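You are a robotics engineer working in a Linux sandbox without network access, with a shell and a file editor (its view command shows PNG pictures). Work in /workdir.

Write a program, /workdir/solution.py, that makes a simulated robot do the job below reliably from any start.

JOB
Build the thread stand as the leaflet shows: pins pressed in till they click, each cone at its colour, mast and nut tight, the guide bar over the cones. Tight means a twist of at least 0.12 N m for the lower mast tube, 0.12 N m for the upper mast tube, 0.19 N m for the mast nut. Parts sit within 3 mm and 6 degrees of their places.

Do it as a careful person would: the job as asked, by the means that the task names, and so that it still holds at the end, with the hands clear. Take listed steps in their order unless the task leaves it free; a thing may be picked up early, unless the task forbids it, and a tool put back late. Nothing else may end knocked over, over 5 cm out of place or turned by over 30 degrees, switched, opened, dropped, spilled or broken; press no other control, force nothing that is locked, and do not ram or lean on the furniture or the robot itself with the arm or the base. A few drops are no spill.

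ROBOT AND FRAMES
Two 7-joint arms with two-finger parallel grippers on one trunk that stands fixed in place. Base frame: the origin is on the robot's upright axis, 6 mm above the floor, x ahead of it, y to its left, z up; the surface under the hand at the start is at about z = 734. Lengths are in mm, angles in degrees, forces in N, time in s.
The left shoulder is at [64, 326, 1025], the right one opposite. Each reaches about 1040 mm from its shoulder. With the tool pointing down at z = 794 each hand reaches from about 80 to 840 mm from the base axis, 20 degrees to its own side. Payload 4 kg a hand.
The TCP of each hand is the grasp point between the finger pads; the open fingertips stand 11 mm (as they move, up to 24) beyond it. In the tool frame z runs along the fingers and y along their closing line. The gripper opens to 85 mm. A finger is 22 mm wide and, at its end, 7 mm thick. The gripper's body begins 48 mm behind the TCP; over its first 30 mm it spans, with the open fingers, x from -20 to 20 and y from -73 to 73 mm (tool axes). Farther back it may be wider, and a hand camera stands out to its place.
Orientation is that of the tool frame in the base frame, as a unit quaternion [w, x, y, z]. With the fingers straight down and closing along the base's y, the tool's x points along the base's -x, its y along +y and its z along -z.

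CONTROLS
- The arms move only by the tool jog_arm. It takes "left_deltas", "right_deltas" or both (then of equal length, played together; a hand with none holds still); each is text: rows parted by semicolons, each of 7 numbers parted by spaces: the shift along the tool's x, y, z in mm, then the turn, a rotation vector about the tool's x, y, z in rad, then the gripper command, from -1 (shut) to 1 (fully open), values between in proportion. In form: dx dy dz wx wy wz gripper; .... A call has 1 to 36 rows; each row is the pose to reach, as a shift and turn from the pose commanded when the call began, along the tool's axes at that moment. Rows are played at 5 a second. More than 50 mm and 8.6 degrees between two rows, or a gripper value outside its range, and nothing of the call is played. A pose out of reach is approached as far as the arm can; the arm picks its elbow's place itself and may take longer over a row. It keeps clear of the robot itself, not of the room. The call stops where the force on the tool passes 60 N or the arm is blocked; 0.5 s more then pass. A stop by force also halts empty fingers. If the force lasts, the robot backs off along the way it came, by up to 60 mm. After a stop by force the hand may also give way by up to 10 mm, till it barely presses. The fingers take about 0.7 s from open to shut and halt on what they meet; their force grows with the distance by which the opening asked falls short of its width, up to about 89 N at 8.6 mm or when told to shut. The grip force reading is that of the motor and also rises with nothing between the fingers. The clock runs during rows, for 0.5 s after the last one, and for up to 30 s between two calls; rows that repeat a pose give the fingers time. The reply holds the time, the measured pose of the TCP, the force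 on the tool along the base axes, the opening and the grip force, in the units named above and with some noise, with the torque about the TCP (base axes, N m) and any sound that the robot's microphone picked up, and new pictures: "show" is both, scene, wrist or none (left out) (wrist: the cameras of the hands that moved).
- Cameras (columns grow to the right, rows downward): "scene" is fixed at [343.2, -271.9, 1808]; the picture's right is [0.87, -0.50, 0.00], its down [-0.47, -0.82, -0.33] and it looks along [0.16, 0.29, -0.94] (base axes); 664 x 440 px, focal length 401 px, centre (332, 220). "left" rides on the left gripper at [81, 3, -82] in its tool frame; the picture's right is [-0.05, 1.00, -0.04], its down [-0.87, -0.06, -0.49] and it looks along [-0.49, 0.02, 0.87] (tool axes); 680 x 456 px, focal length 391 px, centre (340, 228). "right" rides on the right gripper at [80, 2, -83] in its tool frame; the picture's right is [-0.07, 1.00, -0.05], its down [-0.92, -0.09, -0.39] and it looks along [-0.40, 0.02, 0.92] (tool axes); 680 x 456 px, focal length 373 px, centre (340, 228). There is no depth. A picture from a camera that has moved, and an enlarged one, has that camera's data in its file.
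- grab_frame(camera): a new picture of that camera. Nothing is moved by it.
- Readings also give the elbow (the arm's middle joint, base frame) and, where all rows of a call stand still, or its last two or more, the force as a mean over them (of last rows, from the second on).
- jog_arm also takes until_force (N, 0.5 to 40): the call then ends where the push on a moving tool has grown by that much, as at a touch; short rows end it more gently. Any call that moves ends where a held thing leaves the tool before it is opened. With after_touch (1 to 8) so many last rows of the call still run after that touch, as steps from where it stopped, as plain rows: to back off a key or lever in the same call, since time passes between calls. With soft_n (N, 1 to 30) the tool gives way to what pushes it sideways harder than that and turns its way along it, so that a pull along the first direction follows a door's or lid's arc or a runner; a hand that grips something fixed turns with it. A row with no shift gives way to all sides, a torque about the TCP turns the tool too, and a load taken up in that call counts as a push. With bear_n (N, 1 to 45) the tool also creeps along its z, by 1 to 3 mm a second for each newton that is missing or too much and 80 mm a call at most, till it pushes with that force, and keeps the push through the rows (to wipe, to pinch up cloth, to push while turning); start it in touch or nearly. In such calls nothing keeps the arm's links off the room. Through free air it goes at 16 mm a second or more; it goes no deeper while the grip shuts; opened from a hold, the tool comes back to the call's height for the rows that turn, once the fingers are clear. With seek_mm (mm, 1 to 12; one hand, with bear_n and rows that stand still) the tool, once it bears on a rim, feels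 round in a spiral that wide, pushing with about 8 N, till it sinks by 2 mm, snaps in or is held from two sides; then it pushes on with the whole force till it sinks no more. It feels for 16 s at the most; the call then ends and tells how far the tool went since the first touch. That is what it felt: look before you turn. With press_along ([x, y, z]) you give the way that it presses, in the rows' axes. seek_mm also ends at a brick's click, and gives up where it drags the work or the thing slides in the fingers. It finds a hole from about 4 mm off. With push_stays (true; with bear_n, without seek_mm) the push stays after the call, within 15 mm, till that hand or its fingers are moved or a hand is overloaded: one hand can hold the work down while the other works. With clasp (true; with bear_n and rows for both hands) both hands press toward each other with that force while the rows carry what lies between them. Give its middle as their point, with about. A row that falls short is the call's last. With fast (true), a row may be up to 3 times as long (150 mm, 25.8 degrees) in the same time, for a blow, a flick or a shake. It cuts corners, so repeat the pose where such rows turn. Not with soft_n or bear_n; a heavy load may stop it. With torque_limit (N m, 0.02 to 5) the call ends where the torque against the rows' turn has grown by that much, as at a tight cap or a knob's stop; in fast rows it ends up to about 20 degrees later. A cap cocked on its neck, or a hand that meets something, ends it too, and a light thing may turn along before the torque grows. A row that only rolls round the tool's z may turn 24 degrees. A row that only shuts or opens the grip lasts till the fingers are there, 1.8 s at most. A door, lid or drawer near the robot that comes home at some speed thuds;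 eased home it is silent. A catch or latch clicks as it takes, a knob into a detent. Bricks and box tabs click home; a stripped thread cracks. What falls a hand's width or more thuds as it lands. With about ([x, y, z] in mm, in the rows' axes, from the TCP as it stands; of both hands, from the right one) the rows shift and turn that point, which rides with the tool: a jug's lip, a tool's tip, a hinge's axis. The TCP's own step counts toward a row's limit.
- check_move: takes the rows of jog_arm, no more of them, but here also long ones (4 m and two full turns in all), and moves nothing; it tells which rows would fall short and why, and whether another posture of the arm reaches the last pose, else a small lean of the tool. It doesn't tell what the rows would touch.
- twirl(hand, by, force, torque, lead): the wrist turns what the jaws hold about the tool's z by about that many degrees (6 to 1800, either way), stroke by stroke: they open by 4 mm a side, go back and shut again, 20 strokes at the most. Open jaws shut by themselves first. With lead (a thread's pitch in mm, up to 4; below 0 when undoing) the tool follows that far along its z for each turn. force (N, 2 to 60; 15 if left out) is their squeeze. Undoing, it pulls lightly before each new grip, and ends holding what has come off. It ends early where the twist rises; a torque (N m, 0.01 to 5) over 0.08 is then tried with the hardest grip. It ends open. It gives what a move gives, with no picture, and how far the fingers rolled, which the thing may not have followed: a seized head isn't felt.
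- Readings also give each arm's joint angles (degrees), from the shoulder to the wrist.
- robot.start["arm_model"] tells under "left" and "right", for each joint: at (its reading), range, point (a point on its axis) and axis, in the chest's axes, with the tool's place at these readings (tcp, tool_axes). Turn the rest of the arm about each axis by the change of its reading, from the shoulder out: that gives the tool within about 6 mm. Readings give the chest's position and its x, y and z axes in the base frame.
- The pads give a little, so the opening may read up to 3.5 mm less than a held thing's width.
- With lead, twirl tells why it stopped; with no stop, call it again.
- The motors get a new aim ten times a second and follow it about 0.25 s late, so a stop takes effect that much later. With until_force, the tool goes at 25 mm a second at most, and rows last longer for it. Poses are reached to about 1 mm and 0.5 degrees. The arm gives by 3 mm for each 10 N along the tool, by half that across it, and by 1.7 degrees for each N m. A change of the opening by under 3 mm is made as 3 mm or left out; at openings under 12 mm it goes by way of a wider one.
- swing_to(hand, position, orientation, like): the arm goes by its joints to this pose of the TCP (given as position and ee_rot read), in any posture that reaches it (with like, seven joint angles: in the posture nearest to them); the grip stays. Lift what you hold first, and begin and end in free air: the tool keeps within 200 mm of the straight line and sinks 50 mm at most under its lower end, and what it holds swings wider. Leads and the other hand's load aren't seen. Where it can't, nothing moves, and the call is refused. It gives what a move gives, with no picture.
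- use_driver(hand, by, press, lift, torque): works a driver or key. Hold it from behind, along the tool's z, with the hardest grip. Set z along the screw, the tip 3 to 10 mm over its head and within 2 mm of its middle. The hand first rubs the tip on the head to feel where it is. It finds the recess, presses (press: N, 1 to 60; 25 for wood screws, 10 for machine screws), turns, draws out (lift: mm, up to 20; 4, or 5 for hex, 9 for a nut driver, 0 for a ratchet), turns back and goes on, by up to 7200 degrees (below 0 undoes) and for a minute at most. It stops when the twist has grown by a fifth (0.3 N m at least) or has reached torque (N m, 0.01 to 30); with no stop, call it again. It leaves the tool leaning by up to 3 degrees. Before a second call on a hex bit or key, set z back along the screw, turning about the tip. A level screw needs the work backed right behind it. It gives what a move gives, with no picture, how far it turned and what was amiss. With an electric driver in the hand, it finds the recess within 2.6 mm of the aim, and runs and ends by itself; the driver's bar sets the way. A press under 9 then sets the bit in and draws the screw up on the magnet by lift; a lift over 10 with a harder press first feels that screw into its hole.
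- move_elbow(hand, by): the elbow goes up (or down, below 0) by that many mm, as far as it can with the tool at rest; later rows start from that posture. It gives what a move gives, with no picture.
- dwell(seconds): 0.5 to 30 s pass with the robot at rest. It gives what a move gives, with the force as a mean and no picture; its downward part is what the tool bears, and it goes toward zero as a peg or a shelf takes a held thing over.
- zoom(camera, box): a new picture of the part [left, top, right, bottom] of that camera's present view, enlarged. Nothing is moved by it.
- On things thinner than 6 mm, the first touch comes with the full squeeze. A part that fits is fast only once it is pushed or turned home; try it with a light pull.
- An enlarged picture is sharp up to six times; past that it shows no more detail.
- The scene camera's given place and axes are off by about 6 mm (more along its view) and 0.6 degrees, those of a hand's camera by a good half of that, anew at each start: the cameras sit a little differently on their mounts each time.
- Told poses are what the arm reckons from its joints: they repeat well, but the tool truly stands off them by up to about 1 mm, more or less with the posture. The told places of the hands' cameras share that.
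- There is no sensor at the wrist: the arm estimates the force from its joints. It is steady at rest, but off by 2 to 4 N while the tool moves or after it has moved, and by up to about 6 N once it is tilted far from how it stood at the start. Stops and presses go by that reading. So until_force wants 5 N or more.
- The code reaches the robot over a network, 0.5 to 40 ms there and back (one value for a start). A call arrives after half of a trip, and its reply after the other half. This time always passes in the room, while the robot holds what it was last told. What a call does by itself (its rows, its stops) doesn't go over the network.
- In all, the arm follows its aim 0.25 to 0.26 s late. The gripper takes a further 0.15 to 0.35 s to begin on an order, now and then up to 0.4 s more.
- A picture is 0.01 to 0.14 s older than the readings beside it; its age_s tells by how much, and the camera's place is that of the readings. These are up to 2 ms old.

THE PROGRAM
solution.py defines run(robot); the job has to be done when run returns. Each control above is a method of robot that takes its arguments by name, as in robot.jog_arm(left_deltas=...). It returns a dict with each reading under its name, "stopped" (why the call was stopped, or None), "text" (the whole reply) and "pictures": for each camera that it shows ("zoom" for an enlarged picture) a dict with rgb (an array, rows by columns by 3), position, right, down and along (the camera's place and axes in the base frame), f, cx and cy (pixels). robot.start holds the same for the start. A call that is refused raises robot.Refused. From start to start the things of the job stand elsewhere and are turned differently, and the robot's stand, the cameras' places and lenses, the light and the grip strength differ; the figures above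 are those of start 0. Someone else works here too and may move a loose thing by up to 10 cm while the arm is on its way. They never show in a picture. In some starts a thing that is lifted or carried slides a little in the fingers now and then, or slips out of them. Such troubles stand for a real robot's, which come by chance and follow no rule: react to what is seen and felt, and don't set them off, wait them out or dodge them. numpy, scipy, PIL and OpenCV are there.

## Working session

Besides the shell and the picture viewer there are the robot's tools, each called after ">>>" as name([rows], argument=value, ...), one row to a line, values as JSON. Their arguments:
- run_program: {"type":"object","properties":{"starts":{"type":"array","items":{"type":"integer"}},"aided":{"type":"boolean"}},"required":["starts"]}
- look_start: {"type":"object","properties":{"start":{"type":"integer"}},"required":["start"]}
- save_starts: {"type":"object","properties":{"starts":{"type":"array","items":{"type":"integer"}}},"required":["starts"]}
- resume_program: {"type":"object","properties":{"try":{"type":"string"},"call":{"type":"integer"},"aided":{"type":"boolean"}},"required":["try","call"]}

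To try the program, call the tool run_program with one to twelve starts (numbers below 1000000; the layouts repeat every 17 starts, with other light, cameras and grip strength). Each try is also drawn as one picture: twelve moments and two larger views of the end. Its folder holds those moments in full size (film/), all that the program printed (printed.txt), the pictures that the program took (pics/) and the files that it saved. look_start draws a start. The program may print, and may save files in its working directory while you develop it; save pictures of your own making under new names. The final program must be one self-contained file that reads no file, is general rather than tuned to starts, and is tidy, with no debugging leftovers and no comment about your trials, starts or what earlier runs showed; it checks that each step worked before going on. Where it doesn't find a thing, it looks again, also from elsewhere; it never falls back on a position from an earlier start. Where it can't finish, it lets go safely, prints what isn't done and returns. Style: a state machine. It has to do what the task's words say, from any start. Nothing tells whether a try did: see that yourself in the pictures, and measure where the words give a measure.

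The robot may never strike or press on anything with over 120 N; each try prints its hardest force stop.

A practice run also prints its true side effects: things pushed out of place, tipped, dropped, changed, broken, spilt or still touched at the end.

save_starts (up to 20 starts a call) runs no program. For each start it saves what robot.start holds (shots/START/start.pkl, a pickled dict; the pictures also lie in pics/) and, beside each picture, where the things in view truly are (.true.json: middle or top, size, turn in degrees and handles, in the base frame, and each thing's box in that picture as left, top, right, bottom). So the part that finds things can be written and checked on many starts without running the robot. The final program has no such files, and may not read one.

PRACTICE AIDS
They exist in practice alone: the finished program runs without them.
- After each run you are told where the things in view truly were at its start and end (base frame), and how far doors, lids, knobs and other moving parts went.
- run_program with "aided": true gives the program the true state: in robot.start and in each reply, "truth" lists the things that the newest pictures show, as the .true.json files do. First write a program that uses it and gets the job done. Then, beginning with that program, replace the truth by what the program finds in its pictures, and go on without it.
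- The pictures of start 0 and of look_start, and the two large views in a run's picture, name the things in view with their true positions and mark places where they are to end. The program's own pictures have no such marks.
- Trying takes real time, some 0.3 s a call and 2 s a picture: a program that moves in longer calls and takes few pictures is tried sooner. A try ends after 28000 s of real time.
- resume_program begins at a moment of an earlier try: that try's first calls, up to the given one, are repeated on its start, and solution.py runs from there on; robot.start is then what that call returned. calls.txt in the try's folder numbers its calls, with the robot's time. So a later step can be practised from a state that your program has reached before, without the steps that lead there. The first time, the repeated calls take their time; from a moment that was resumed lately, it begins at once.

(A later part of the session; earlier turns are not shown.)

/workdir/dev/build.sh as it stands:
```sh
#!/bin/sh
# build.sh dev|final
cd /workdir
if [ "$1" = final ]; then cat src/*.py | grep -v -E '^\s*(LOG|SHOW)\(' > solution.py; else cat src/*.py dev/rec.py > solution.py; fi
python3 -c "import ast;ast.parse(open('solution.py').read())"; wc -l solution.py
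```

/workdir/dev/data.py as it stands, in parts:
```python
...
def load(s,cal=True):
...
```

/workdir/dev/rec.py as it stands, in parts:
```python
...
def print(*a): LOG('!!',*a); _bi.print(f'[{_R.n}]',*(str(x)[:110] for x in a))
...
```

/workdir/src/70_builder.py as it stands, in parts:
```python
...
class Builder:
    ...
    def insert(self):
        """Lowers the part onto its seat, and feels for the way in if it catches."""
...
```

```bash
cd /workdir && cat dev/f1.py dev/data.py dev/ct.py dev/par.sh dev/tile.py; ls runs
```

```text
# kinematic dry run of the state machine
exec(open('/workdir/dev/p1.py').read())
class FR:
    class Refused(Exception): pass
    def __init__(s,start): s.start=start; s.r=dict(start); s.t=0; s.B=None
    def pose(s,k): return Pose(s.r[k+'_position'],Rotation.from_quat(np.roll(s.r[k+'_ee_rot'],-1)).as_matrix())
    def set(s,k,P):
        a=s.B.arms[k=='right']; s.r[k+'_position']=P.p; s.r[k+'_ee_rot']=np.roll(Rotation.from_matrix(P.R).as_quat(),1); s.r[k+'_joint angles']=[0,20,0,70,0,80,-a.sign*a.posture(P.p,P.R)[2]]
    def rows(s,kw):
        k='left' if 'left_deltas' in kw else 'right'; R=np.array([[float(x) for x in r.split()] for r in kw[k+'_deltas'].split(';')]); assert len(R)<=36
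        return k,R,[s.pose(k)*Pose(r[:3],turn(np.degrees(r[3:6]))) for r in R]
    def check_move(s,**kw):
        k,R,P=s.rows(kw); a=s.B.arms[k=='right']; m=max(a.strain(p.p,p.R) for p in P)
        if m>1.2: LOG('!!check',m,[np.round(a.posture(p.p,p.R)) for p in P if a.strain(p.p,p.R)==m][0])
        return {'text':'every row is in reach' if m<=1.2 else ''}
    def jog_arm(s,**kw):
        k,R,P=s.rows(kw); f=3 if kw.get('fast') else 1; B=s.B
        for a,b in zip([s.pose(k)]+P,P): assert norm(a.p-b.p)<50*f and np.degrees(Rotation.from_matrix(a.R.T@b.R).magnitude())<8.6*f,(a.p,b.p)
        s.set(k,P[-1]); s.t+=len(R)/5+.5; w=(R[-1,6]+1)*42.5
        if 'until_force' in kw and B.arm.load: s.set(k,B.place)
        s.r[k+'_width']=w or (B.grasp.width if B.grasp else 7.6); return {**s.r,'stopped':None,'text':'snap'}
    def swing_to(s,hand,position,orientation,like): s.set(hand,Pose(position,Rotation.from_quat(np.roll(orientation,-1)).as_matrix())); return s.r
    def twirl(s,**k): return {**s.r,'stopped':'torque asked for'}
class FV:
    camera=Pose()
    def blank(*a): pass
Arm.snap=lambda *a:FV()
def fit(part,*a,**k): p=Part(part.shape,part.pose); p.score=.6-1e-4*abs(wrap(azimuth(p.pose.R[:,0])-yaw0)); return p
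def LOG(*a):
    global o
    if VERB: print(*a)
    if a[0] in('drag','!!check'): o+=f' {a}'
    if a[0]=='PLAN': o+=f' {a[1].replace("cone h","h").replace("mast n","n")[:2]}{a[2][0].upper()}{a[3]:.1f}{a[7][:1]}'+('>ST' if a[8] is not None else '')
def SHOW(*a): pass
calibrate=refine_calibration=lambda *a:None
sel=[int(a) for a in sys.argv[2:]] or [s for s in sorted(SETS) if s not in(2,18)]; VERB=len(sel)==1
for s in sel[int(sys.argv[1])::2]:
    A,B0,P=bench(s); rb=FR(A[0].robot.start); b=rb.B=Builder(rb); o=f'{s}:'; t=time.time(); yaw0=azimuth(B0.base.pose.R[:,0]); B0.base.score=.7
    find_leaflet=lambda *a:B0.leaflet
    def fb(v): b.bench.kit,b.bench.base,b.bench.table=B0.kit,B0.base,B0.table
    def fp(v,g):
        if g is WORK_AREA: b.bench.loose=B0.loose
        elif b.stage and b.bench.missing(b.step.shape): b.bench.loose.append(Part(b.step.shape,b.stage))
    b.bench.find_base=fb; b.bench.find_parts=fp; b.bench.check_parts=b.bench.map_table=lambda *a:None; b.bench.bare=B0.bare
    b.run(); print(o,'sim %.0fs real %.0fs'%(rb.t,time.time()-t),flush=True)
import glob,pickle,sys,time,os
for f in sorted(glob.glob('/workdir/src/*.py')): exec(compile(open(f).read(),f,'exec'))
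np.set_printoptions(precision=2,suppress=True,linewidth=220)
cv2.setNumThreads(1)
def unpack(r):
    if isinstance(r,str): return r
    r=dict(r); r['pictures']={k:{**p,'rgb':cv2.imdecode(p['png'],1)} for k,p in r['pictures'].items()}; return r
class Fake: pass
SETS={int(f.split('start')[1].split('/')[0]):f for f in sorted(glob.glob('/workdir/runs/01[5-7]*/calls.pkl'))}
SETS.pop(33)
def load(s,cal=True):
    f=SETS.get(s,s); L=pickle.load(open(f,'rb')); rb=Fake(); rb.start=unpack(L[0][2]); A=[Arm(rb,k) for k in('left','right')]; V=[]; T=[]
    for n,kw,r,t in L:
        if isinstance(r,str): continue
        for x in r.get('truth') or []:
            if not any(y['name']==x['name'] and norm(np.subtract(y['centre'],x['centre']))<15 for y in T): T.append(x)
        if 'left_position' in r:
            for a in A: a.read(r)
        if n=='grab_frame': a=A[kw['camera']=='right']; V.append(View(a,unpack(r)['pictures'][a.side]))
    pts=None; c=f.replace('calls.pkl','cal.pkl')
    if cal:
        if not os.path.exists(c): pts=calibrate(A,V); pickle.dump(([a.lens_error for a in A],pts),open(c,'wb'))
        e,pts=pickle.load(open(c,'rb'))
        for a,x in zip(A,e): a.lens_error=x
        for v in V: v.place_camera()
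    return A,V,T,pts
def overlay(v,parts,crop=None,sc=1,reach=1):
    im=v.rgb[...,::-1].copy(); o=np.zeros(2)
    if crop is not None:
        c,h=crop; h=h*v.f/v.camera.local(c)[2]; o=v.project(c)-h; sc=sc/(2*h)
        im=cv2.warpAffine(im,np.array([[sc,0,-o[0]*sc],[0,sc,-o[1]*sc]]),(int(round(2*h*sc)),)*2,flags=cv2.INTER_CUBIC)
    for p in parts:
        if not v.sees(p): continue
        m=Misfit(v,p,reach)
        for q,(e,a,l) in zip((v.project(m.points)-o)*sc,m.table):
            if l>0: cv2.circle(im,tuple(np.round(q*16).astype(int)),14,(0,255,0) if a*np.exp(-e*e)>.3 else (0,0,255),-1,cv2.LINE_AA,4)
    return im
def mosaic(ims,cols,f='/workdir/v/a.png'):
    ims=list(ims); ims+=[ims[0]*0]*(-len(ims)%cols); cv2.imwrite(f,np.vstack([np.hstack(ims[i:i+cols]) for i in range(0,len(ims),cols)]))
def truthparts(s,V,T):
    p,R,z=pickle.load(open(SETS[s].replace('calls','base'),'rb')); out=[Part(Base(z),Pose(p,R))]
    K=[(Lathe(c,CONE,c,z),c+' th') for c in COLOURS]+[(Lathe('hold',HOLDER,'black',z),'holder'),(Lathe('up',UPPER,'brass',z),'upper'),(Lathe('low',LOWER,'steel',z),'lower'),(Lathe('pin',PIN,'steel',z),'spool pin'),(Lathe('nut',NUT,'black',z),'nut')]
    for sh,key in K: out+=[Part(sh,Pose(x['centre']-sh.middle)) for x in T if key in x['name'] and 'board' not in x['name'] and x['tilt']==0]
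    return out
#!/usr/bin/env python3
"""ct.py run out cols scale [from to]: tile pictures of a run"""
import sys,glob,os
run,out,cols,sc=sys.argv[1:5]; a,b=(int(sys.argv[5]),int(sys.argv[6])) if len(sys.argv)>5 else (1,99999)
d=glob.glob(f'/workdir/runs/{run}')[0]
f=sorted((int(os.path.basename(p).split('_')[0]),p) for p in glob.glob(d+'/pics/*.png'))
os.execvp('python3',['python3','/workdir/dev/tile.py',out,cols,sc]+[p for n,p in f if a<=n<=b])
export OMP_NUM_THREADS=1 OPENBLAS_NUM_THREADS=1; f=$1; shift; timeout 560 python3 dev/$f.py 0 "$@" > v/o0.txt 2>&1 & timeout 560 python3 dev/$f.py 1 "$@" > v/o1.txt 2>&1; wait; cat v/o0.txt v/o1.txt
#!/usr/bin/env python3
"""tile.py out cols scale files..."""
import sys,os,numpy as np,cv2
out,cols,sc=sys.argv[1],int(sys.argv[2]),float(sys.argv[3])
ims=[]
for f in sys.argv[4:]:
    i=cv2.imread(f)
    if sc!=1: i=cv2.resize(i,None,fx=sc,fy=sc,interpolation=cv2.INTER_AREA if sc<1 else cv2.INTER_CUBIC)
    cv2.putText(i,os.path.basename(f)[:-4],(3,14),0,0.5,(0,255,255),1)
    ims.append(i)
H=max(i.shape[0] for i in ims);W=max(i.shape[1] for i in ims)
rows=(len(ims)+cols-1)//cols
o=np.zeros((rows*H,cols*W,3),np.uint8)
for k,i in enumerate(ims): o[k//cols*H:k//cols*H+i.shape[0],k%cols*W:k%cols*W+i.shape[1]]=i
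cv2.imwrite(out,o)
003_start4
006_start15
007_start15
008_start15
009_start15
010_start15
011_start15
012_start15
013_start15
014_start15
015_start18
015_start2
016_start17
016_start20
016_start21
016_start22
016_start23
016_start24
016_start25
016_start26
017_start19
017_start25
017_start26
017_start27
017_start28
017_start29
017_start30
017_start31
017_start32
017_start33
017_start35
```

```bash
cd /workdir && dev/build.sh dev
```

```text
1686 solution.py
```

>>> run_program(starts=[15,23])

```text
start 15: the program ran to its end; ended at 393 s after 395 calls; force stops 0; side effects: none; picture: runs/018_start15/film.png
truly, at the start (base frame, mm): thread stand base middle [603.0, 19.0, 754.0], turned 60.0 degrees; cone holder middle [483.0, 441.0, 765.0], turned 150.0 degrees; red thread cone middle [451.0, -374.0, 793.0], turned -27.0 degrees; cone holder middle [480.0, 375.0, 765.0], turned -12.0 degrees; yellow thread cone middle [440.0, -257.0, 793.0], turned -94.0 degrees; cone holder middle [514.0, 250.0, 765.0], turned -154.0 degrees; green thread cone middle [595.0, -481.0, 784.0], turned -33.0 degrees; cone holder middle [456.0, 321.0, 765.0], turned -139.0 degrees; blue thread cone middle [586.0, -359.0, 793.0], turned 59.0 degrees; thread guide bar middle [616.0, 306.0, 756.0], turned 80.0 degrees; spool pin middle [559.0, 402.0, 790.0], turned -9.0 degrees; spool pin middle [573.0, 356.0, 788.0], turned -23.0 degrees; spool pin middle [547.0, 323.0, 790.0], turned 80.0 degrees; spool pin middle [541.0, 284.0, 790.0], turned -9.0 degrees; lower mast tube middle [522.0, -220.0, 804.0], turned 52.0 degrees; upper mast tube middle [611.0, -191.0, 812.0], turned 137.0 degrees
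truly, at the end (base frame, mm): thread stand base middle [603.0, 19.0, 754.0], turned 60.0 degrees; cone holder middle [483.0, 441.0, 765.0], turned 150.0 degrees; red thread cone middle [451.0, -374.0, 793.0], turned -27.0 degrees; cone holder middle [480.0, 375.0, 765.0], turned -12.0 degrees; yellow thread cone middle [440.0, -257.0, 793.0], turned -94.0 degrees; cone holder middle [514.0, 250.0, 765.0], turned -154.0 degrees; green thread cone middle [595.0, -481.0, 784.0], turned -33.0 degrees; cone holder middle [456.0, 321.0, 765.0], turned -139.0 degrees; blue thread cone middle [586.0, -359.0, 793.0], turned 59.0 degrees; thread guide bar middle [616.0, 307.0, 756.0], turned 80.0 degrees; spool pin middle [570.0, -75.0, 786.0], turned 10.0 degrees; spool pin middle [573.0, 356.0, 788.0], turned -23.0 degrees; spool pin middle [547.0, 323.0, 790.0], turned 80.0 degrees; spool pin middle [541.0, 284.0, 790.0], turned -9.0 degrees; lower mast tube middle [522.0, -220.0, 804.0], turned 52.0 degrees; upper mast tube middle [611.0, -191.0, 812.0], turned 137.0 degrees
[172] Setback: the left arm fell short
[199] Setback: the right arm fell short
[220] Setback: the right arm fell short
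[241] Setback: the right arm fell short
[262] Setback: the right arm fell short
[283] Setback: the right arm fell short
[304] Setback: the right arm fell short
[325] Setback: the right arm fell short
[346] Setback: the right arm fell short
[367] Setback: the right arm fell short
[395] Not done: pin, pin, pin, pin, lower mast tube, cone holder, cone holder, cone holder, cone holder, red cone, y

start 23: the program ran to its end; ended at 378 s after 390 calls; force stops 0; side effects: none; picture: runs/018_start23/film.png
truly, at the start (base frame, mm): thread stand base middle [547.0, -64.0, 752.0], turned 58.0 degrees; cone holder middle [471.0, 369.0, 763.0], turned -122.0 degrees; red thread cone middle [514.0, -375.0, 791.0], turned -60.0 degrees; cone holder middle [473.0, 275.0, 763.0], turned -52.0 degrees; yellow thread cone middle [546.0, -487.0, 791.0], turned -113.0 degrees; cone holder middle [457.0, 218.0, 763.0], turned -89.0 degrees; green thread cone middle [369.0, -388.0, 791.0], turned -26.0 degrees; cone holder middle [525.0, 153.0, 763.0], turned -132.0 degrees; blue thread cone middle [474.0, -477.0, 791.0], turned -43.0 degrees; thread guide bar middle [644.0, 248.0, 755.0], turned 31.0 degrees; spool pin middle [523.0, 315.0, 786.0], turned 117.0 degrees; spool pin middle [545.0, 279.0, 788.0], turned 134.0 degrees; spool pin middle [546.0, 239.0, 788.0], turned -69.0 degrees; spool pin middle [547.0, 199.0, 788.0], turned 112.0 degrees; lower mast tube middle [567.0, -284.0, 802.0], turned -152.0 degrees; upper mast tube middle [504.0, -293.0, 810.0], turned 12.0 degrees
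truly, at the end (base frame, mm): thread stand base middle [547.0, -64.0, 752.0], turned 58.0 degrees; cone holder middle [471.0, 369.0, 763.0], turned -122.0 degrees; red thread cone middle [514.0, -375.0, 791.0], turned -60.0 degrees; cone holder middle [473.0, 275.0, 763.0], turned -52.0 degrees; yellow thread cone middle [546.0, -487.0, 791.0], turned -113.0 degrees; cone holder middle [457.0, 218.0, 763.0], turned -89.0 degrees; green thread cone middle [369.0, -388.0, 791.0], turned -26.0 degrees; cone holder middle [525.0, 153.0, 763.0], turned -132.0 degrees; blue thread cone middle [474.0, -477.0, 791.0], turned -43.0 degrees; thread guide bar middle [644.0, 248.0, 755.0], turned 31.0 degrees; spool pin middle [523.0, 315.0, 786.0], turned 117.0 degrees; spool pin middle [545.0, 279.0, 788.0], turned 134.0 degrees; spool pin middle [546.0, 239.0, 788.0], turned -69.0 degrees; spool pin middle [510.0, -157.0, 784.0], turned 150.0 degrees; lower mast tube middle [567.0, -284.0, 802.0], turned -152.0 degrees; upper mast tube middle [504.0, -293.0, 810.0], turned 12.0 degrees
[172] Setback: the left arm fell short
[195] Setback: the right arm fell short
[216] Setback: the right arm fell short
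[237] Setback: the right arm fell short
[258] Setback: the right arm fell short
[279] Setback: the right arm fell short
[300] Setback: the right arm fell short
[321] Setback: the right arm fell short
[342] Setback: the right arm fell short
[363] Setback: the right arm fell short
[390] Not done: pin, pin, pin, pin, lower mast tube, cone holder, cone holder, cone holder, cone holder, red cone, y
```

```bash
cd /workdir; head -c 5000 runs/018_start15/log.txt; echo; echo; head -c 3500 runs/018_start23/log.txt; ls runs/018_start15
```

```text
>begin >survey [40 38/43s] CHECK left hand would fall short: row 13, 14, 15, 16, 17, 18, 19 (row 13: joint 6, 7 at its end (1 is at the shoulder); short by 5.0 mm and 79.0 degrees; another posture of the arm reaches the last pose)
[41 38/44s] CHECK left hand would fall short: row 12, 13, 14, 15, 16, 17, 18 (row 12: joint 6, 7 at its end (1 is at the shoulder); short by 5.0 mm and 84.0 degrees; another posture of the arm reaches the last pose)
[42 38/45s] CHECK left hand would fall short: row 13, 14, 15, 16, 17, 18, 19 (row 13: joint 6, 7 at its end (1 is at the shoulder); short by 4.0 mm and 75.0 degrees; another posture of the arm reaches the last pose)
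[43 38/46s] CHECK left hand would fall short: row 12, 13, 14, 15, 16, 17, 18 (row 12: joint 6, 7 at its end (1 is at the shoulder); short by 5.0 mm and 90.0 degrees; another posture of the arm reaches the last pose)
[44 38/47s] CHECK left hand would fall short: row 24, 25, 26, 27, 28, 29, 30, 31, 32, 33, 34, 35 (row 24: joint 6, 7 at its end (1 is at the shoulder); short by 3.0 mm and 97.0 degrees; another posture of the arm reaches the last pose)
[45 38/48s] CHECK left hand would fall short: row 24, 25, 26, 27, 28, 29, 30, 31, 32, 33, 34, 35 (row 24: joint 6, 7 at its end (1 is at the shoulder); short by 4.0 mm and 101.0 degrees; another posture of the arm reaches the last pose)
[46 38/49s] CHECK left hand would fall short: row 23, 24, 25, 26, 27, 28, 29, 30, 31, 32, 33, 34, 35 (row 23: joint 6, 7 at its end (1 is at the shoulder); short by 4.0 mm and 101.0 degrees; another posture of the arm reaches the last pose)
[47 38/50s] CHECK left hand would fall short: row 13, 14, 15, 16, 17, 18 (row 13: joint 6, 7 at its end (1 is at the shoulder); short by 3.0 mm and 67.0 degrees; another posture of the arm reaches the last pose)
[48 38/51s] CHECK left hand would fall short: row 13, 14, 15, 16, 17, 18 (row 13: joint 6, 7 at its end (1 is at the shoulder); short by 4.0 mm and 74.0 degrees; another posture of the arm reaches the last pose)
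[49 38/52s] CHECK left hand would fall short: row 13, 14, 15, 16, 17, 18 (row 13: joint 6, 7 at its end (1 is at the shoulder); short by 3.0 mm and 63.0 degrees; another posture of the arm reaches the last pose)
[50 38/52s] CHECK left hand would fall short: row 12, 13, 14, 15, 16, 17, 18 (row 12: joint 6, 7 at its end (1 is at the shoulder); short by 4.0 mm and 82.0 degrees; another posture of the arm reaches the last pose)
[51 38/53s] CHECK left hand would fall short: row 14, 15, 16, 17 (row 14: joint 6, 7 at its end (1 is at the shoulder); short by 2.0 mm and 54.0 degrees; another posture of the arm reaches the last pose)
[52 38/54s] CHECK left hand would fall short: row 13, 14, 15, 16, 17 (row 13: joint 6, 7 at its end (1 is at the shoulder); short by 2.0 mm and 63.0 degrees; another posture of the arm reaches the last pose)
[53 38/55s] CHECK left hand would fall short: row 13, 14, 15, 16, 17, 18 (row 13: joint 6, 7 at its end (1 is at the shoulder); short by 3.0 mm and 72.0 degrees; another posture of the arm reaches the last pose)
[86 64/83s] CHECK left hand would fall short: row 12, 13, 14, 15, 16, 17, 18, 19, 20, 21, 22, 23 (row 12: joint 6, 7 at its end (1 is at the shoulder); short by 5.0 mm and 117.0 degrees; another posture of the arm reaches the last pose)
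[87 64/84s] CHECK left hand would fall short: row 12, 13, 14, 15, 16, 17, 18, 19, 20, 21, 22, 23 (row 12: joint 6, 7 at its end (1 is at the shoulder); short by 6.0 mm and 121.0 degrees; another posture of the arm reaches the last pose)
[88 64/84s] CHECK left hand would fall short: row 13, 14, 15, 16, 17, 18, 19, 20, 21, 22, 23, 24 (row 13: joint 6, 7 at its end (1 is at the shoulder); short by 6.0 mm and 110.0 degrees; another posture of the arm reaches the last pose)
[89 64/85s] CHECK left hand would fall short: row 13, 14, 15, 16, 17, 18, 19, 20, 21, 22, 23 (row 13: joint 6, 7 at its end (1 is at the shoulder); short by 5.0 mm and 117.0 degrees; another posture of the arm reaches the last pose)
[90 64/86s] CHECK left hand would fall short: row 13, 14, 15, 16, 17, 18, 19, 20, 21, 22, 23, 24 (row 13: joint 6, 7 at its end (1 is at the shoulder); short by 6.0 mm and 128.0 degrees; another posture of the arm reaches the last pose)
[91 64/87s] CHECK left hand would fall short: row 13, 14, 15, 16, 17, 18, 19, 20, 21, 22, 23 (row 13: joint 6, 7 at its end (1 is at the shoulder); short by 6.0 mm and 123.0 degrees; another posture of the arm reaches the last pose)
[92 64/87s] CHECK left hand would fall short: row 13, 14, 15, 16, 17, 18, 19, 20, 21, 22, 23, 24 (row 13: joint 6, 7 at its end (1 is at the shoulder); short by 6.0 mm and 124.0 degrees; another posture of the arm reaches the last pose)
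[93 64/88s] CHECK left hand would fall short: row 12, 13, 14, 15, 16, 17, 18, 19, 20, 21 (row 12: joint 6, 7 at its end (1 is at the shoulder); short by 4.0 mm and 108.0 degrees; another posture of the arm reaches the last pose)
[94 64/89s] CHECK left hand would fall short: row 1

>begin >survey [40 39/43s] CHECK left hand would fall short: row 13, 14, 15, 16, 17, 18, 19 (row 13: joint 6, 7 at its end (1 is at the shoulder); short by 4.0 mm and 75.0 degrees; another posture of the arm reaches the last pose)
[41 39/44s] CHECK left hand would fall short: row 13, 14, 15, 16, 17, 18, 19 (row 13: joint 6, 7 at its end (1 is at the shoulder); short by 5.0 mm and 79.0 degrees; another posture of the arm reaches the last pose)
[42 39/45s] CHECK left hand would fall short: row 13, 14, 15, 16, 17, 18, 19 (row 13: joint 6, 7 at its end (1 is at the shoulder); short by 4.0 mm and 72.0 degrees; another posture of the arm reaches the last pose)
[43 39/46s] CHECK left hand would fall short: row 12, 13, 14, 15, 16, 17, 18 (row 12: joint 6, 7 at its end (1 is at the shoulder); short by 5.0 mm and 85.0 degrees; another posture of the arm reaches the last pose)
[44 39/47s] CHECK left hand would fall short: row 24, 25, 26, 27, 28, 29, 30, 31, 32, 33, 34, 35 (row 24: joint 6, 7 at its end (1 is at the shoulder); short by 3.0 mm and 94.0 degrees; another posture of the arm reaches the last pose)
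[45 39/48s] CHECK left hand would fall short: row 24, 25, 26, 27, 28, 29, 30, 31, 32, 33, 34, 35 (row 24: joint 6, 7 at its end (1 is at the shoulder); short by 4.0 mm and 96.0 degrees; another posture of the arm reaches the last pose)
[46 39/49s] CHECK left hand would fall short: row 12, 13, 14, 15, 16, 17, 18 (row 12: joint 7 at its end (1 is at the shoulder); short by 6.0 mm and 95.0 degrees; another posture of the arm reaches the last pose)
[47 39/50s] CHECK left hand would fall short: row 23, 24, 25, 26, 27, 28, 29, 30, 31, 32, 33, 34 (row 23: joint 6, 7 at its end (1 is at the shoulder); short by 4.0 mm and 102.0 degrees; another posture of the arm reaches the last pose)
[48 39/51s] CHECK left hand would fall short: row 13, 14, 15, 16, 17 (row 13: joint 6, 7 at its end (1 is at the shoulder); short by 3.0 mm and 64.0 degrees; another posture of the arm reaches the last pose)
[49 39/52s] CHECK left hand would fall short: row 13, 14, 15, 16, 17, 18 (row 13: joint 6, 7 at its end (1 is at the shoulder); short by 4.0 mm and 70.0 degrees; another posture of the arm reaches the last pose)
[50 39/53s] CHECK left hand would fall short: row 14, 15, 16, 17, 18 (row 14: joint 6, 7 at its end (1 is at the shoulder); short by 3.0 mm and 58.0 degrees; another posture of the arm reaches the last pose)
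[51 39/54s] CHECK left hand would fall short: row 13, 14, 15, 16, 17, 18 (row 13: joint 6, 7 at its end (1 is at the shoulder); short by 4.0 mm and 76.0 degrees; another posture of the arm reaches the last pose)
[52 39/55s] CHECK left hand would fall short: row 13, 14, 15, 16, 17 (row 13: joint 6, 7 at its end (1 is at the shoulder); short by 3.0 mm and 59.0 degrees; another posture of the arm reaches the last pose)
[53 39/56s] CHECK left hand would fall short: row 13, 14, 15, 16, 17 (row 13: joint 6, 7 at its end (1 is at the shoulder); short by 3.0 mm and 69.0 degrees; another posture of the arm reaches the last pose)
[86 65/86s] CHECK left hand would fall short: row 13, 14, 15, 16, 17, 18, 19, 20, 21, 22, 23, 24 (row 13: joint 6, 7 at its end (1 is at the shoulder); short by 5.0 mm and 108.0 degrees; another posture of the arm reaches the last pose)
[87 65/86s] CHECK left hand would fall short: row 12, 13, 14, 15, 16, 17, 18, 19, 20, 21, 22, 23 (row 12: joint 6, 7 at its end (1 is at the shoulder); short by 5.0 mm and 116.0 degrees; another posture of calls.pks
calls.txt
film
film.png
log.txt
pics
printed.txt
show0145.jpg
show0165.jpg
show0190.jpg
show0193.jpg
show0211.jpg
show0214.jpg
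show0232.jpg
show0235.jpg
show0253.jpg
show0256.jpg
show0274.jpg
show0277.jpg
show0295.jpg
show0298.jpg
show0316.jpg
show0319.jpg
show0337.jpg
show0340.jpg
show0358.jpg
show0361.jpg
show0379.jpg
solution.py
```

```bash
cd /workdir && cat > dev/calls.py <<'EOF'
#!/usr/bin/env python3
"""calls.py RUN from to: list calls"""
import sys,pickle,glob,numpy as np
def calls(run):
    f=open(glob.glob(f'/workdir/runs/{run}')[0]+'/calls.pks','rb'); L=[]
    while True:
        try: L.append(pickle.load(f))
        except Exception: return L
if __name__=='__main__':
    np.set_printoptions(precision=0,suppress=True,linewidth=200)
    L=calls(sys.argv[1]); a,b=int(sys.argv[2]),int(sys.argv[3])
    for i,(n,kw,r,t) in enumerate(L):
        if not a<=i<=b: continue
        side=kw.get('hand') or kw.get('camera') or ('left' if 'left_deltas' in kw else 'right')
        rows=len(kw.get(side+'_deltas','').split(';')); o={k:v for k,v in kw.items() if 'deltas' not in k and k not in('press_along','hand','camera','position','orientation','box')}
        if isinstance(r,str): print(i,n,side[0],'REFUSED',r[:150]); continue
        if n=='check_move':
            if len(sys.argv)>4: print(i,'check',side[0],rows,'ok' if 'every row' in r['text'] else 'NO')
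            continue
        if side+'_position' not in r: print(i,n,side[0]); continue
        I=lambda k:' '.join(f'{x:.0f}' for x in r[f'{side}_{k}'])
        print(i,n[:5],side[0],rows,o or '','t%.0f'%r['time_s'],'p',' '.join(f'{x:.1f}' for x in r[side+'_position']),'| j',I('joint angles'),'| F',I('wrist_force'),'| w',r[side+'_width'],(r['stopped'] or '')[:90],r.get('heard') or '')
EOF
chmod +x dev/calls.py; dev/calls.py 018_start15 0 200; grep -v CHECK runs/018_start15/log.txt | head -30
```

```text
0 start r 1  t0 p 445.9 -112.6 1037.7 | j 6 23 -34 84 13 77 139 | F 0 0 0 | w 85.1  
1 jog_a r 11 {'fast': True} t3 p 491.2 -150.4 1082.1 | j 61 14 53 91 -19 67 15 | F 2 -1 2 | w 85.1  
2 jog_a r 13 {'fast': True} t6 p 538.3 -190.9 1126.7 | j 75 22 94 95 -48 70 -119 | F 2 -3 2 | w 85.1  
3 jog_a l 11 {'fast': True} t9 p 528.9 224.6 1062.6 | j 36 15 36 90 -19 65 23 | F 0 0 0 | w 85.1  
4 jog_a l 13 {'fast': True} t13 p 564.5 224.7 1126.3 | j 55 15 69 91 -39 66 -123 | F 2 -0 1 | w 85.1  
6 jog_a r 6 {'fast': True} t15 p 530.4 -297.3 1084.8 | j 21 24 59 90 -54 91 -66 | F 0 -2 0 | w 85.1  
8 jog_a l 4 {'fast': True} t16 p 564.4 224.8 1126.3 | j 55 15 69 91 -39 65 -123 | F 1 0 2 | w 85.1  
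9 grab_frame l
11 jog_a l 6 {'fast': True} t18 p 671.7 310.7 1126.7 | j 11 37 51 57 -59 95 -95 | F 1 0 0 | w 85.1  
12 grab_frame l
14 jog_a l 10 {'fast': True} t20 p 517.1 553.9 1002.8 | j 8 41 67 77 -37 86 -93 | F 2 -1 0 | w 85.1  
15 grab_frame l
17 jog_a l 7 {'fast': True} t22 p 546.2 350.9 1002.9 | j 34 36 65 82 -33 82 -93 | F 0 -0 1 | w 85.1  
18 grab_frame l
20 jog_a l 8 {'fast': True} t24 p 572.7 134.8 1002.7 | j 48 43 58 67 -35 88 -98 | F 2 -0 0 | w 85.1  
21 grab_frame l
23 jog_a l 11 {'fast': True} t27 p 625.0 8.8 1002.6 | j 24 56 -26 28 21 99 -8 | F 1 -0 1 | w 85.1  
24 grab_frame l
26 jog_a l 8 {'fast': True} t29 p 641.1 252.9 1003.0 | j -3 43 -24 54 16 86 -11 | F 1 -0 0 | w 85.1  
27 grab_frame l
29 jog_a l 8 {'fast': True} t31 p 644.8 503.5 1004.1 | j -23 46 -18 46 13 90 -8 | F 1 0 -0 | w 85.1  
30 grab_frame l
32 jog_a l 11 {'fast': True} t34 p 525.1 440.6 1002.0 | j -48 38 -63 81 34 81 96 | F 0 0 0 | w 85.1  
33 grab_frame l
35 jog_a l 7 {'fast': True} t36 p 503.6 242.9 1001.9 | j -28 37 -68 87 35 80 93 | F 0 -1 -0 | w 85.1  
36 grab_frame l
38 jog_a l 7 {'fast': True} t38 p 496.3 50.7 1002.9 | j 2 45 -66 72 40 87 96 | F 1 1 0 | w 85.1  
39 grab_frame l
55 jog_a l 7 {'fast': True} t41 p 388.2 126.2 1121.7 | j -49 27 -120 106 48 72 121 | F 1 0 1 | w 85.1  
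57 jog_a r 6 {'fast': True} t43 p 538.0 -189.9 1126.6 | j 74 23 95 95 -50 72 -118 | F 1 -1 -0 | w 85.1  
58 grab_frame r
60 jog_a r 6 {'fast': True} t45 p 634.6 -289.9 1127.2 | j 22 35 66 68 -63 96 -90 | F 1 -3 -1 | w 85.1  
61 grab_frame r
63 jog_a r 11 {'fast': True} t47 p 500.3 -602.1 1005.0 | j 4 47 78 75 -46 92 -89 | F 1 -1 1 | w 85.1  
64 grab_frame r
66 jog_a r 8 {'fast': True} t50 p 517.6 -370.6 1003.9 | j 39 40 81 88 -41 86 -86 | F -0 -2 1 | w 85.1  
67 grab_frame r
69 jog_a r 8 {'fast': True} t52 p 544.1 -128.8 1003.0 | j 57 45 74 74 -44 90 -92 | F 0 -1 1 | w 85.1  
70 grab_frame r
72 jog_a r 11 {'fast': True} t54 p 639.1 -34.3 1003.7 | j 24 55 -12 27 10 99 -2 | F 2 -2 1 | w 85.1  
73 grab_frame r
75 jog_a r 9 {'fast': True} t57 p 641.9 -328.4 1004.3 | j -3 41 -7 55 4 85 -2 | F 2 0 1 | w 85.1  
76 grab_frame r
78 jog_a r 9 {'fast': True} t59 p 631.2 -620.2 1005.1 | j -27 52 1 33 -0 96 1 | F 3 -0 1 | w 85.1  
79 grab_frame r
81 jog_a r 11 {'fast': True} t62 p 561.6 -506.0 1003.6 | j -44 40 -50 69 31 83 102 | F 2 -0 2 | w 85.1  
82 grab_frame r
84 jog_a r 8 {'fast': True} t64 p 529.1 -259.0 1004.5 | j -24 35 -58 82 31 79 96 | F 1 -2 2 | w 85.1  
85 grab_frame r
122 jog_a l 6 {'fast': True} t67 p 249.2 183.9 1156.0 | j -65 35 -164 117 44 90 102 | F 2 -0 1 | w 85.1  
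124 jog_a r 8 {'fast': True} t69 p 505.2 -24.0 1004.3 | j 8 44 -59 67 38 86 98 | F 0 -0 2 | w 85.1  
125 grab_frame r
141 jog_a r 8 {'fast': True} t102 p 327.8 -69.9 1130.3 | j -44 19 -122 105 42 72 114 | F 1 -2 1 | w 85.1  
143 jog_a l 36  t110 p 502.9 365.6 957.3 | j -56 50 -85 96 45 73 69 | F 1 -0 2 | w 18.6  
144 jog_a l 13  t113 p 558.1 404.2 881.6 | j -48 60 -74 84 50 77 73 | F 1 -0 0 | w 18.6  
145 zoom l
146 jog_a l 20 {'until_force': 8} t117 p 559.1 404.5 822.1 | j -47 65 -71 87 54 71 71 | F -1 0 1 | w 18.6  
147 jog_a l 1  t118 p 559.1 404.5 822.2 | j -47 65 -71 87 54 71 71 | F -0 0 1 | w 8.0  
161 jog_a r 5 {'fast': True} t120 p 239.5 -100.7 1126.5 | j -51 23 -151 117 47 80 91 | F 1 -4 -0 | w 85.1  
163 jog_a l 23  t126 p 571.5 -73.3 846.2 | j 13 64 -58 62 49 70 17 | F 1 0 0 | w 8.0  
164 grab_frame l
165 zoom r
166 jog_a l 5  t127 p 570.0 -72.2 833.4 | j 13 65 -58 64 49 67 16 | F 1 0 -0 | w 8.0  
167 jog_a l 8 {'until_force': 8} t129 p 569.2 -72.1 827.0 | j 13 65 -57 64 49 66 16 | F 1 2 3 | w 8.0 stopped in row 6 (left hand): the force on the tool changed by as much as was asked; the c 
168 jog_a l 3 {'bear_n': 10, 'seek_mm': 2.5} t146 p 569.0 -71.2 823.2 | j 13 64 -55 66 48 63 16 | F 4 -2 5 | w 8.0  
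169 jog_a l 5 {'until_force': 8} t147 p 569.1 -71.5 823.3 | j 13 64 -55 65 47 64 17 | F 1 -0 1 | w 8.0 stopped in row 3 (left hand): the force on the tool changed by as much as was asked; the c 
170 jog_a l 6 {'bear_n': 30} t149 p 569.6 -72.3 817.6 | j 13 64 -54 65 47 63 17 | F -5 6 26 | w 8.0  snap
171 jog_a l 1  t150 p 569.6 -72.4 817.5 | j 13 64 -54 65 47 63 17 | F 1 -0 -0 | w 18.6  
172 jog_a l 6  t152 p 569.1 -71.8 859.3 | j 13 61 -55 63 44 67 19 | F -0 0 -0 | w 18.6  
178 jog_a l 18 {'fast': True} t156 p 603.3 340.0 1093.2 | j -36 40 -38 57 -12 90 -89 | F 1 2 1 | w 18.6  
180 jog_a r 11 {'fast': True} t160 p 523.4 -43.4 962.6 | j 5 47 -59 73 42 81 95 | F 0 -1 1 | w 85.1  
181 grab_frame r
183 jog_a r 8 {'fast': True} t162 p 594.8 -22.6 963.5 | j 28 49 -6 47 6 87 39 | F 0 -2 1 | w 85.1  
184 grab_frame r
186 jog_a r 9 {'fast': True} t164 p 619.0 -97.3 962.8 | j 27 46 12 52 -11 84 -35 | F 1 -0 1 | w 85.1  
187 grab_frame r
189 jog_a r 8 {'fast': True} t167 p 548.9 -123.3 962.4 | j 54 44 65 79 -42 81 -93 | F 1 -1 1 | w 85.1  
190 grab_frame r
192 jog_a r 8  t170 p 569.9 -75.7 875.7 | j 54 53 57 75 -44 74 -86 | F 1 -0 -1 | w 18.2  
193 zoom r
194 jog_a r 20 {'until_force': 8} t174 p 570.0 -75.3 816.0 | j 53 58 55 78 -48 68 -84 | F 0 -1 3 | w 18.2  
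195 jog_a r 1  t175 p 570.2 -75.3 815.9 | j 53 58 55 78 -48 68 -83 | F 1 -1 2 | w 7.6  
196 jog_a r 6 {'bear_n': 30} t177 p 570.5 -75.2 815.9 | j 53 58 55 78 -48 68 -84 | F -6 -4 31 | w 7.6  
197 jog_a r 6 {'bear_n': 44} t179 p 570.5 -75.2 815.9 | j 53 58 54 78 -48 68 -84 | F -10 -5 44 | w 7.6  
198 jog_a r 1  t181 p 570.3 -75.1 815.8 | j 53 57 54 78 -48 68 -84 | F 1 -1 2 | w 19.4  
199 jog_a r 6  t182 p 569.5 -75.5 850.1 | j 53 54 55 77 -45 72 -86 | F 1 0 2 | w 19.4  
[125 69/154s] size 1.03 table 740.28 [602.9  18.8 757.3] 0.09 22 [('red cone', [451.0, -374.0, 792.0], 0.51, 0), ('yellow cone', [440.0, -257.0, 792.0], 0.53, 0), ('green cone', [595.0, -481.0, 783.0], 0.52, 0), ('blue cone', [586.0, -359.0, 792.0], 0.55, 0), ('upper mast tube', [611.0, -191.0, 812.0], 0.57, 0), ('lower mast tube', [522.0, -220.0, 803.0], 0.53, 0), ('cone holder', [480.0, 375.0, 765.0], 0.71, 0), ('cone holder', [456.0, 321.0, 765.0], 0.65, 0), ('cone holder', [514.0, 250.0, 765.0], 0.62, 0), ('cone holder', [483.0, 441.0, 765.0], 0.65, 0), ('guide bar', [626.0, 305.0, 755.0], 0.74, 5), ('pin', [540.0, 284.0, 790.0], 0.5, 0), ('pin', [559.0, 402.0, 790.0], 0.5, 0), ('pin', [547.0, 323.0, 790.0], 0.47, 0), ('pin', [573.0, 356.0, 788.0], 0.41, 0), ('mast nut', [470.0, -188.0, 756.0], 0.82, 0)]
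>choose [125 69/156s] PLAN pin left 0.55 [559.1 404.1 822. ] lean 9.00  None
[145 113/207s] seen 0.47 0.50 [-0.1  0.2  0. ]
>take [147 118/213s] width 8.00 7.79 [-8.4  0.5 70.4]
>carry [147 118/213s] place 0.09 [569.6 -73.  818. ] 8.94 (621.1262485000084, 54.78469698252182, -48.30031169121084)
>align [165 126/240s] base 0.78 [602.9  19.  757.3] anchor base 0.88 [-0.1 -0.7 -0.6]
[165 126/240s] held 0.54 [-0.4 -0.2 -0.1] 0.28 off [ 2.   0.  28.2] 8.00
>insert [167 129/246s] height [-0.1  0.7  9. ]
[168 146/276s] SEEK [-0.3  1.6  5.2]
[169 147/278s] height [-0.2  1.3  5.3]
>fasten >press [170 149/282s] press 30 snap [ 0.7 -0.6 -0.3] None
>release [172 152/286s] !! Setback: the left arm fell short
[190 167/305s] search [569.8 -72.3] 4 [('yellow cone', [440.0, -257.0, 792.0], 0.53, 0), ('upper mast tube', [611.0, -191.0, 812.0], 0.57, 0), ('lower mast tube', [522.0, -220.0, 803.0], 0.53, 0), ('mast nut', [470.0, -188.0, 756.0], 0.82, 0), ('pin', [570.0, -76.0, 786.0], 0.58, 0)]
>choose [190 167/306s] PLAN pin right 0.11 [569.9 -75.6 816.6] lean 0.00 seated None
>approach [193 170/309s] seen 0.53 0.58 [ 0.1 -0.  -0. ]
>take [195 175/314s] width 7.60 7.79 [ 0.5  0.  69.3]
>fasten >press [196 177/318s] press 30 None [ 0.8 -0.2 -0.1] None
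[197 179/321s] press 44 None [ 0.8 -0.2 -0.1] None
>release [199 182/325s] !! Setback: the right arm fell short
>recover >search [211 191/335s] search [570.6 -75.3] 4 [('yellow cone', [440.0, -257.0, 792.0], 0.53, 0), ('upper mast tube', [611.0, -191.0, 812.0], 0.57, 0), ('lower mast tube', [522.0, -220.0, 803.0], 0.53, 0), ('mast nut', [470.0, -188.0, 756.0], 0.82, 0), ('pin', [570.0, -76.0, 786.0], 0.56, 0)]
>choose [211 191/335s] PLAN pin right 0.10 [570.1 -75.6 816.7] lean 0.00 seated None
>approach [214 194/338s] seen 0.52 0.56 [0.1 0.3 0. ]
>take [216 200/345s] width 8.00 7.79 [ 0.2 -0.2 69.9]
>fasten >press [217 202/348s] press 30 None [0.5 0.2 0.3] None
[218 204/352s] press 44 None [0.7 0.4 0.3] None
>release [220 207/356s] !! Setback: the right arm fell short
>recover >search [232 216/366s] search [570.9 -74.6] 4 [('yellow cone', [440.0, -257.0, 792.0], 0.53, 0), ('upper mast tube', [611.0, -191.0, 812.0], 0.57, 0), ('lower mast tube', [522.0, -220.0, 803.0], 0.53, 0), ('mast nut', [470.0, -188.0, 756.0], 0.82, 0), ('pin', [570.0, -75.0, 787.0], 0.56, 0)]
>choose [232 216/366s] PLAN pin right 0.11 [570.2 -75.1 817. ] lean 0.00 seated None
>approach [235 219/369s] seen 0.49 0.56 [-0.2 -0.3  0. ]
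>take [237 225/376s] width 7.60 7.79 [ 0.3 -0.3 69.6]
```

```bash
cd /workdir && python3 - <<'EOF'
import sys; sys.path.insert(0,'dev')
from calls import *
L=calls('018_start15')
for i in (166,167,168,171,172,199):
    n,kw,r,t=L[i]; print(i,n,kw); print(r['text'][:900]); print()
EOF
sed -n 170,180p runs/018_start15/calls.txt | cut -c1-200
```

```text
166 jog_arm {'left_deltas': '-0.73202 0.53926 3.27096 0.00062 0.00211 0.00009 -1.00000;-1.95206 1.43803 8.72257 0.00166 0.00564 0.00025 -1.00000;-2.68408 1.97729 11.99353 0.00229 0.00775 0.00035 -1.00000;-2.86709 2.11210 12.81127 0.00244 0.00828 0.00037 -1.00000;-2.86709 2.11210 12.81127 0.00244 0.00828 0.00037 -1.00000'}
time_s: 127.1
left_position: [570.0, -72.2, 833.4]
left_ee_rot: [0.054, 0.766, -0.637, 0.064]
left_wrist_force: [1.1, 0.5, -0.2]
left_moment: [0.07, 0.07, 0.08]
left_width: 8.0
left_grip_force: 72.0
left_joint angles: [12.6, 64.7, -57.9, 63.7, 49.3, 66.9, 16.3]
left_elbow: [431.1, 255.9, 1209.9]
right_position: [239.7, -100.7, 1126.6]
right_ee_rot: [0.302, -0.166, 0.937, 0.054]
right_wrist_force: [1.1, -2.3, 1.5]
right_moment: [0.37, 0.5, 0.03]
right_width: 85.1
right_grip_force: 0.1
right_joint angles: [-50.9, 22.9, -150.9, 117.1, 47.1, 80.5, 91.5]
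right_elbow: [147.9, -466.2, 1414.2]
left joints allow a turn about the tool's z of: [160.0, -240.0]
chest position: [0.2, -0.2, 1024.9]
chest axes: [[1.0, 0.0, 0.0], [0.0, 1.0, 0.0], [0.0, 0.0, 1.0]]

167 jog_arm {'left_deltas': '-0.29484 0.09206 2.04270 0.00022 -0.00084 0.00070 -1.00000;-0.78624 0.24550 5.44719 0.00059 -0.00223 0.00187 -1.00000;-1.27765 0.39894 8.85169 0.00095 -0.00363 0.00304 -1.00000;-1.76905 0.55237 12.25619 0.00131 -0.00503 0.00421 -1.00000;-2.26045 0.70581 15.66069 0.00168 -0.00642 0.00537 -1.00000;-2.55529 0.79787 17.70338 0.00189 -0.00726 0.00607 -1.00000;-2.62900 0.82089 18.21406 0.00195 -0.00747 0.00625 -1.00000;-2.62900 0.82089 18.21406 0.00195 -0.00747 0.00625 -1.00000', 'until_force': 8}
time_s: 128.7
left_position: [569.2, -72.1, 827.0]
left_ee_rot: [0.05, 0.764, -0.641, 0.063]
left_wrist_force: [0.9, 1.5, 2.9]
left_moment: [0.05, 0.11, 0.06]
left_width: 8.0
left_grip_force: 71.4
left_joint angles: [12.9, 65.0, -57.2, 64.0, 49.4, 66.3, 16.5]
left_elbow: [431.2, 253.0, 1208.1]
right_position: [239.7, -100.6, 1126.6]
right_ee_rot: [0.302, -0.166, 0.937, 0.054]
right_wrist_force: [1.1, -1.9, 1.5]
right_moment: [0.37, 0.56, -0.04]
right_width: 85.1
right_grip_force: 0.1
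right_joint angles: [-50.9, 22.9, -150.9, 117.2, 47.1, 80.5, 91.5]
right_elbow: [147.9, -466.2, 1414.2]
left joints allow a turn about the tool's z of: [160.0, -240.0]
chest position: [0.1, -0.2, 1024.9]
chest axes: [[1.0, 0.0, 0.0001], [0.0, 1.0, 0.0], [-0.0001, 0.0, 1.0]]
stopped in row 6 (left hand): the force on the tool changed by as much as was asked; the commanded pose now lies on the row's line, as f

168 jog_arm {'left_deltas': '0.00000 0.00000 0.00000 0.00000 0.00000 0.00000 -1.00000;0.00000 0.00000 0.00000 0.00000 0.00000 0.00000 -1.00000;0.00000 0.00000 0.00000 0.00000 0.00000 0.00000 -1.00000', 'bear_n': 10, 'press_along': [-0.16054392960705902, 0.004727670838385617, 0.9870173736033058], 'seek_mm': 2.5}
time_s: 145.8
left_position: [569.0, -71.2, 823.2]
left_ee_rot: [0.055, 0.767, -0.636, 0.069]
left_wrist_force: [4.2, -2.0, 5.2]
left_mean force: [0.65, 1.04, 7.33]
left_moment: [0.01, -0.28, 0.01]
left_width: 8.0
left_grip_force: 71.5
left_joint angles: [12.7, 64.0, -55.0, 65.6, 47.5, 63.4, 16.5]
left_elbow: [429.1, 254.9, 1214.1]
right_position: [239.7, -100.7, 1126.6]
right_ee_rot: [0.302, -0.166, 0.937, 0.054]
right_wrist_force: [1.1, -1.5, 1.8]
right_mean force: [1.01, -1.9, 1.53]
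right_moment: [0.37, 0.63, -0.09]
right_width: 85.1
right_grip_force: 0.0
right_joint angles: [-50.8, 22.9, -150.9, 117.2, 47.1, 80.5, 91.4]
right_elbow: [147.9, -466.2, 1414.2]
left joints allow a turn about the tool's z of: [160.0, -250.0]
the left tool went since the first touch: [-0.4, 1.1, -3.6]
chest position: [0.2, -0.2, 1024.9]
chest axes: [[1.0, 0.0, 0.0], [0.0, 1.0, 0.0], [0.0, 0.0, 1.0]]

171 jog_arm {'left_deltas': '0.00000 0.00000 0.00000 0.00000 0.00000 0.00000 -0.55784'}
time_s: 150.3
left_position: [569.6, -72.4, 817.5]
left_ee_rot: [0.055, 0.765, -0.638, 0.067]
left_wrist_force: [0.9, -0.3, -0.2]
left_mean force: [0.84, -0.3, -0.09]
left_moment: [0.16, -0.07, 0.04]
left_width: 18.6
left_grip_force: 0.1
left_joint angles: [13.1, 64.3, -54.1, 65.3, 47.0, 63.0, 17.2]
left_elbow: [428.8, 252.0, 1212.1]
right_position: [239.7, -100.7, 1126.6]
right_ee_rot: [0.302, -0.166, 0.937, 0.054]
right_wrist_force: [2.7, -1.3, 0.9]
right_mean force: [2.76, -1.37, 0.85]
right_moment: [0.32, 0.81, 0.03]
right_width: 85.1
right_grip_force: 0.1
right_joint angles: [-50.8, 22.9, -150.9, 117.1, 47.1, 80.5, 91.4]
right_elbow: [147.9, -466.2, 1414.2]
left joints allow a turn about the tool's z of: [160.0, -250.0]
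chest position: [-0.0, -0.1, 1024.8]
chest axes: [[1.0, 0.0, 0.0], [0.0, 1.0, 0.0], [0.0, 0.0, 1.0]]

172 jog_arm {'left_deltas': '1.85994 -0.01845 -10.58419 0.00000 -0.00000 0.00000 -0.55784;4.95985 -0.04921 -28.22451 0.00000 -0.00000 0.00000 -0.55784;8.05976 -0.07996 -45.86484 0.00000 -0.00000 0.00000 -0.55784;9.91970 -0.09841 -56.44903 0.00000 -0.00000 0.00000 -0.55784;10.38469 -0.10303 -59.09508 0.00000 -0.00000 0.00000 -0.55784;10.38469 -0.10303 -59.09508 0.00000 0.00000 0.00000 -0.55784'}
time_s: 152.0
left_position: [569.1, -71.8, 859.3]
left_ee_rot: [0.054, 0.765, -0.638, 0.068]
left_wrist_force: [-0.2, 0.5, -0.1]
left_moment: [0.09, -0.12, 0.14]
left_width: 18.6
left_grip_force: 0.1
left_joint angles: [13.2, 61.2, -55.0, 63.1, 44.4, 67.2, 18.7]
left_elbow: [418.1, 253.9, 1231.9]
right_position: [239.7, -100.7, 1126.6]
right_ee_rot: [0.302, -0.166, 0.937, 0.054]
right_wrist_force: [2.8, -1.3, 0.9]
right_moment: [0.34, 0.81, 0.03]
right_width: 85.1
right_grip_force: 0.1
right_joint angles: [-50.8, 22.9, -150.9, 117.1, 47.1, 80.5, 91.4]
right_elbow: [147.9, -466.2, 1414.2]
left joints allow a turn about the tool's z of: [160.0, -240.0]
chest position: [-0.0, -0.1, 1024.8]
chest axes: [[1.0, 0.0, 0.0], [0.0, 1.0, 0.0], [0.0, 0.0, 1.0]]

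199 jog_arm {'right_deltas': '-0.04637 0.00927 -10.69215 0.00000 -0.00000 -0.00000 -0.55784;-0.12365 0.02472 -28.51241 0.00000 -0.00000 -0.00000 -0.55784;-0.20094 0.04016 -46.33266 0.00000 -0.00000 -0.00000 -0.55784;-0.24731 0.04943 -57.02482 0.00000 -0.00000 -0.00000 -0.55784;-0.25890 0.05175 -59.69785 0.00000 -0.00000 -0.00000 -0.55784;-0.25890 0.05175 -59.69785 0.00000 0.00000 0.00000 -0.55784'}
time_s: 182.4
left_position: [603.3, 339.6, 1093.0]
left_ee_rot: [0.224, 0.644, 0.701, -0.207]
left_wrist_force: [0.6, 1.5, 0.6]
left_moment: [-0.04, 0.04, 0.04]
left_width: 18.6
left_grip_force: 0.1
left_joint angles: [-36.1, 40.5, -37.4, 56.8, -12.2, 89.7, -89.0]
left_elbow: [274.9, 495.1, 1346.9]
right_position: [569.5, -75.5, 850.1]
right_ee_rot: [0.001, -0.707, 0.707, 0.002]
right_wrist_force: [1.1, 0.4, 1.5]
right_moment: [0.0, 0.27, -0.04]
right_width: 19.4
right_grip_force: 0.0
right_joint angles: [53.0, 54.5, 55.1, 76.7, -45.1, 71.5, -85.5]
right_elbow: [274.0, -59.1, 1264.9]
right joints allow a turn about the tool's z of: [100.0, -330.0]
chest position: [0.0, 0.1, 1024.8]
chest axes: [[1.0, 0.0, 0.0], [0.0, 1.0, 0.0], [0.0, 0.0, 1.0]]

170 148.8 s jog_arm
171 150.3 s jog_arm
172 152.0 s jog_arm
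173 152.0 s check_move
174 152.1 s check_move
175 152.1 s check_move
176 152.1 s check_move
177 152.1 s check_move
178 156.2 s jog_arm
179 156.2 s check_move
180 159.9 s jog_arm
```

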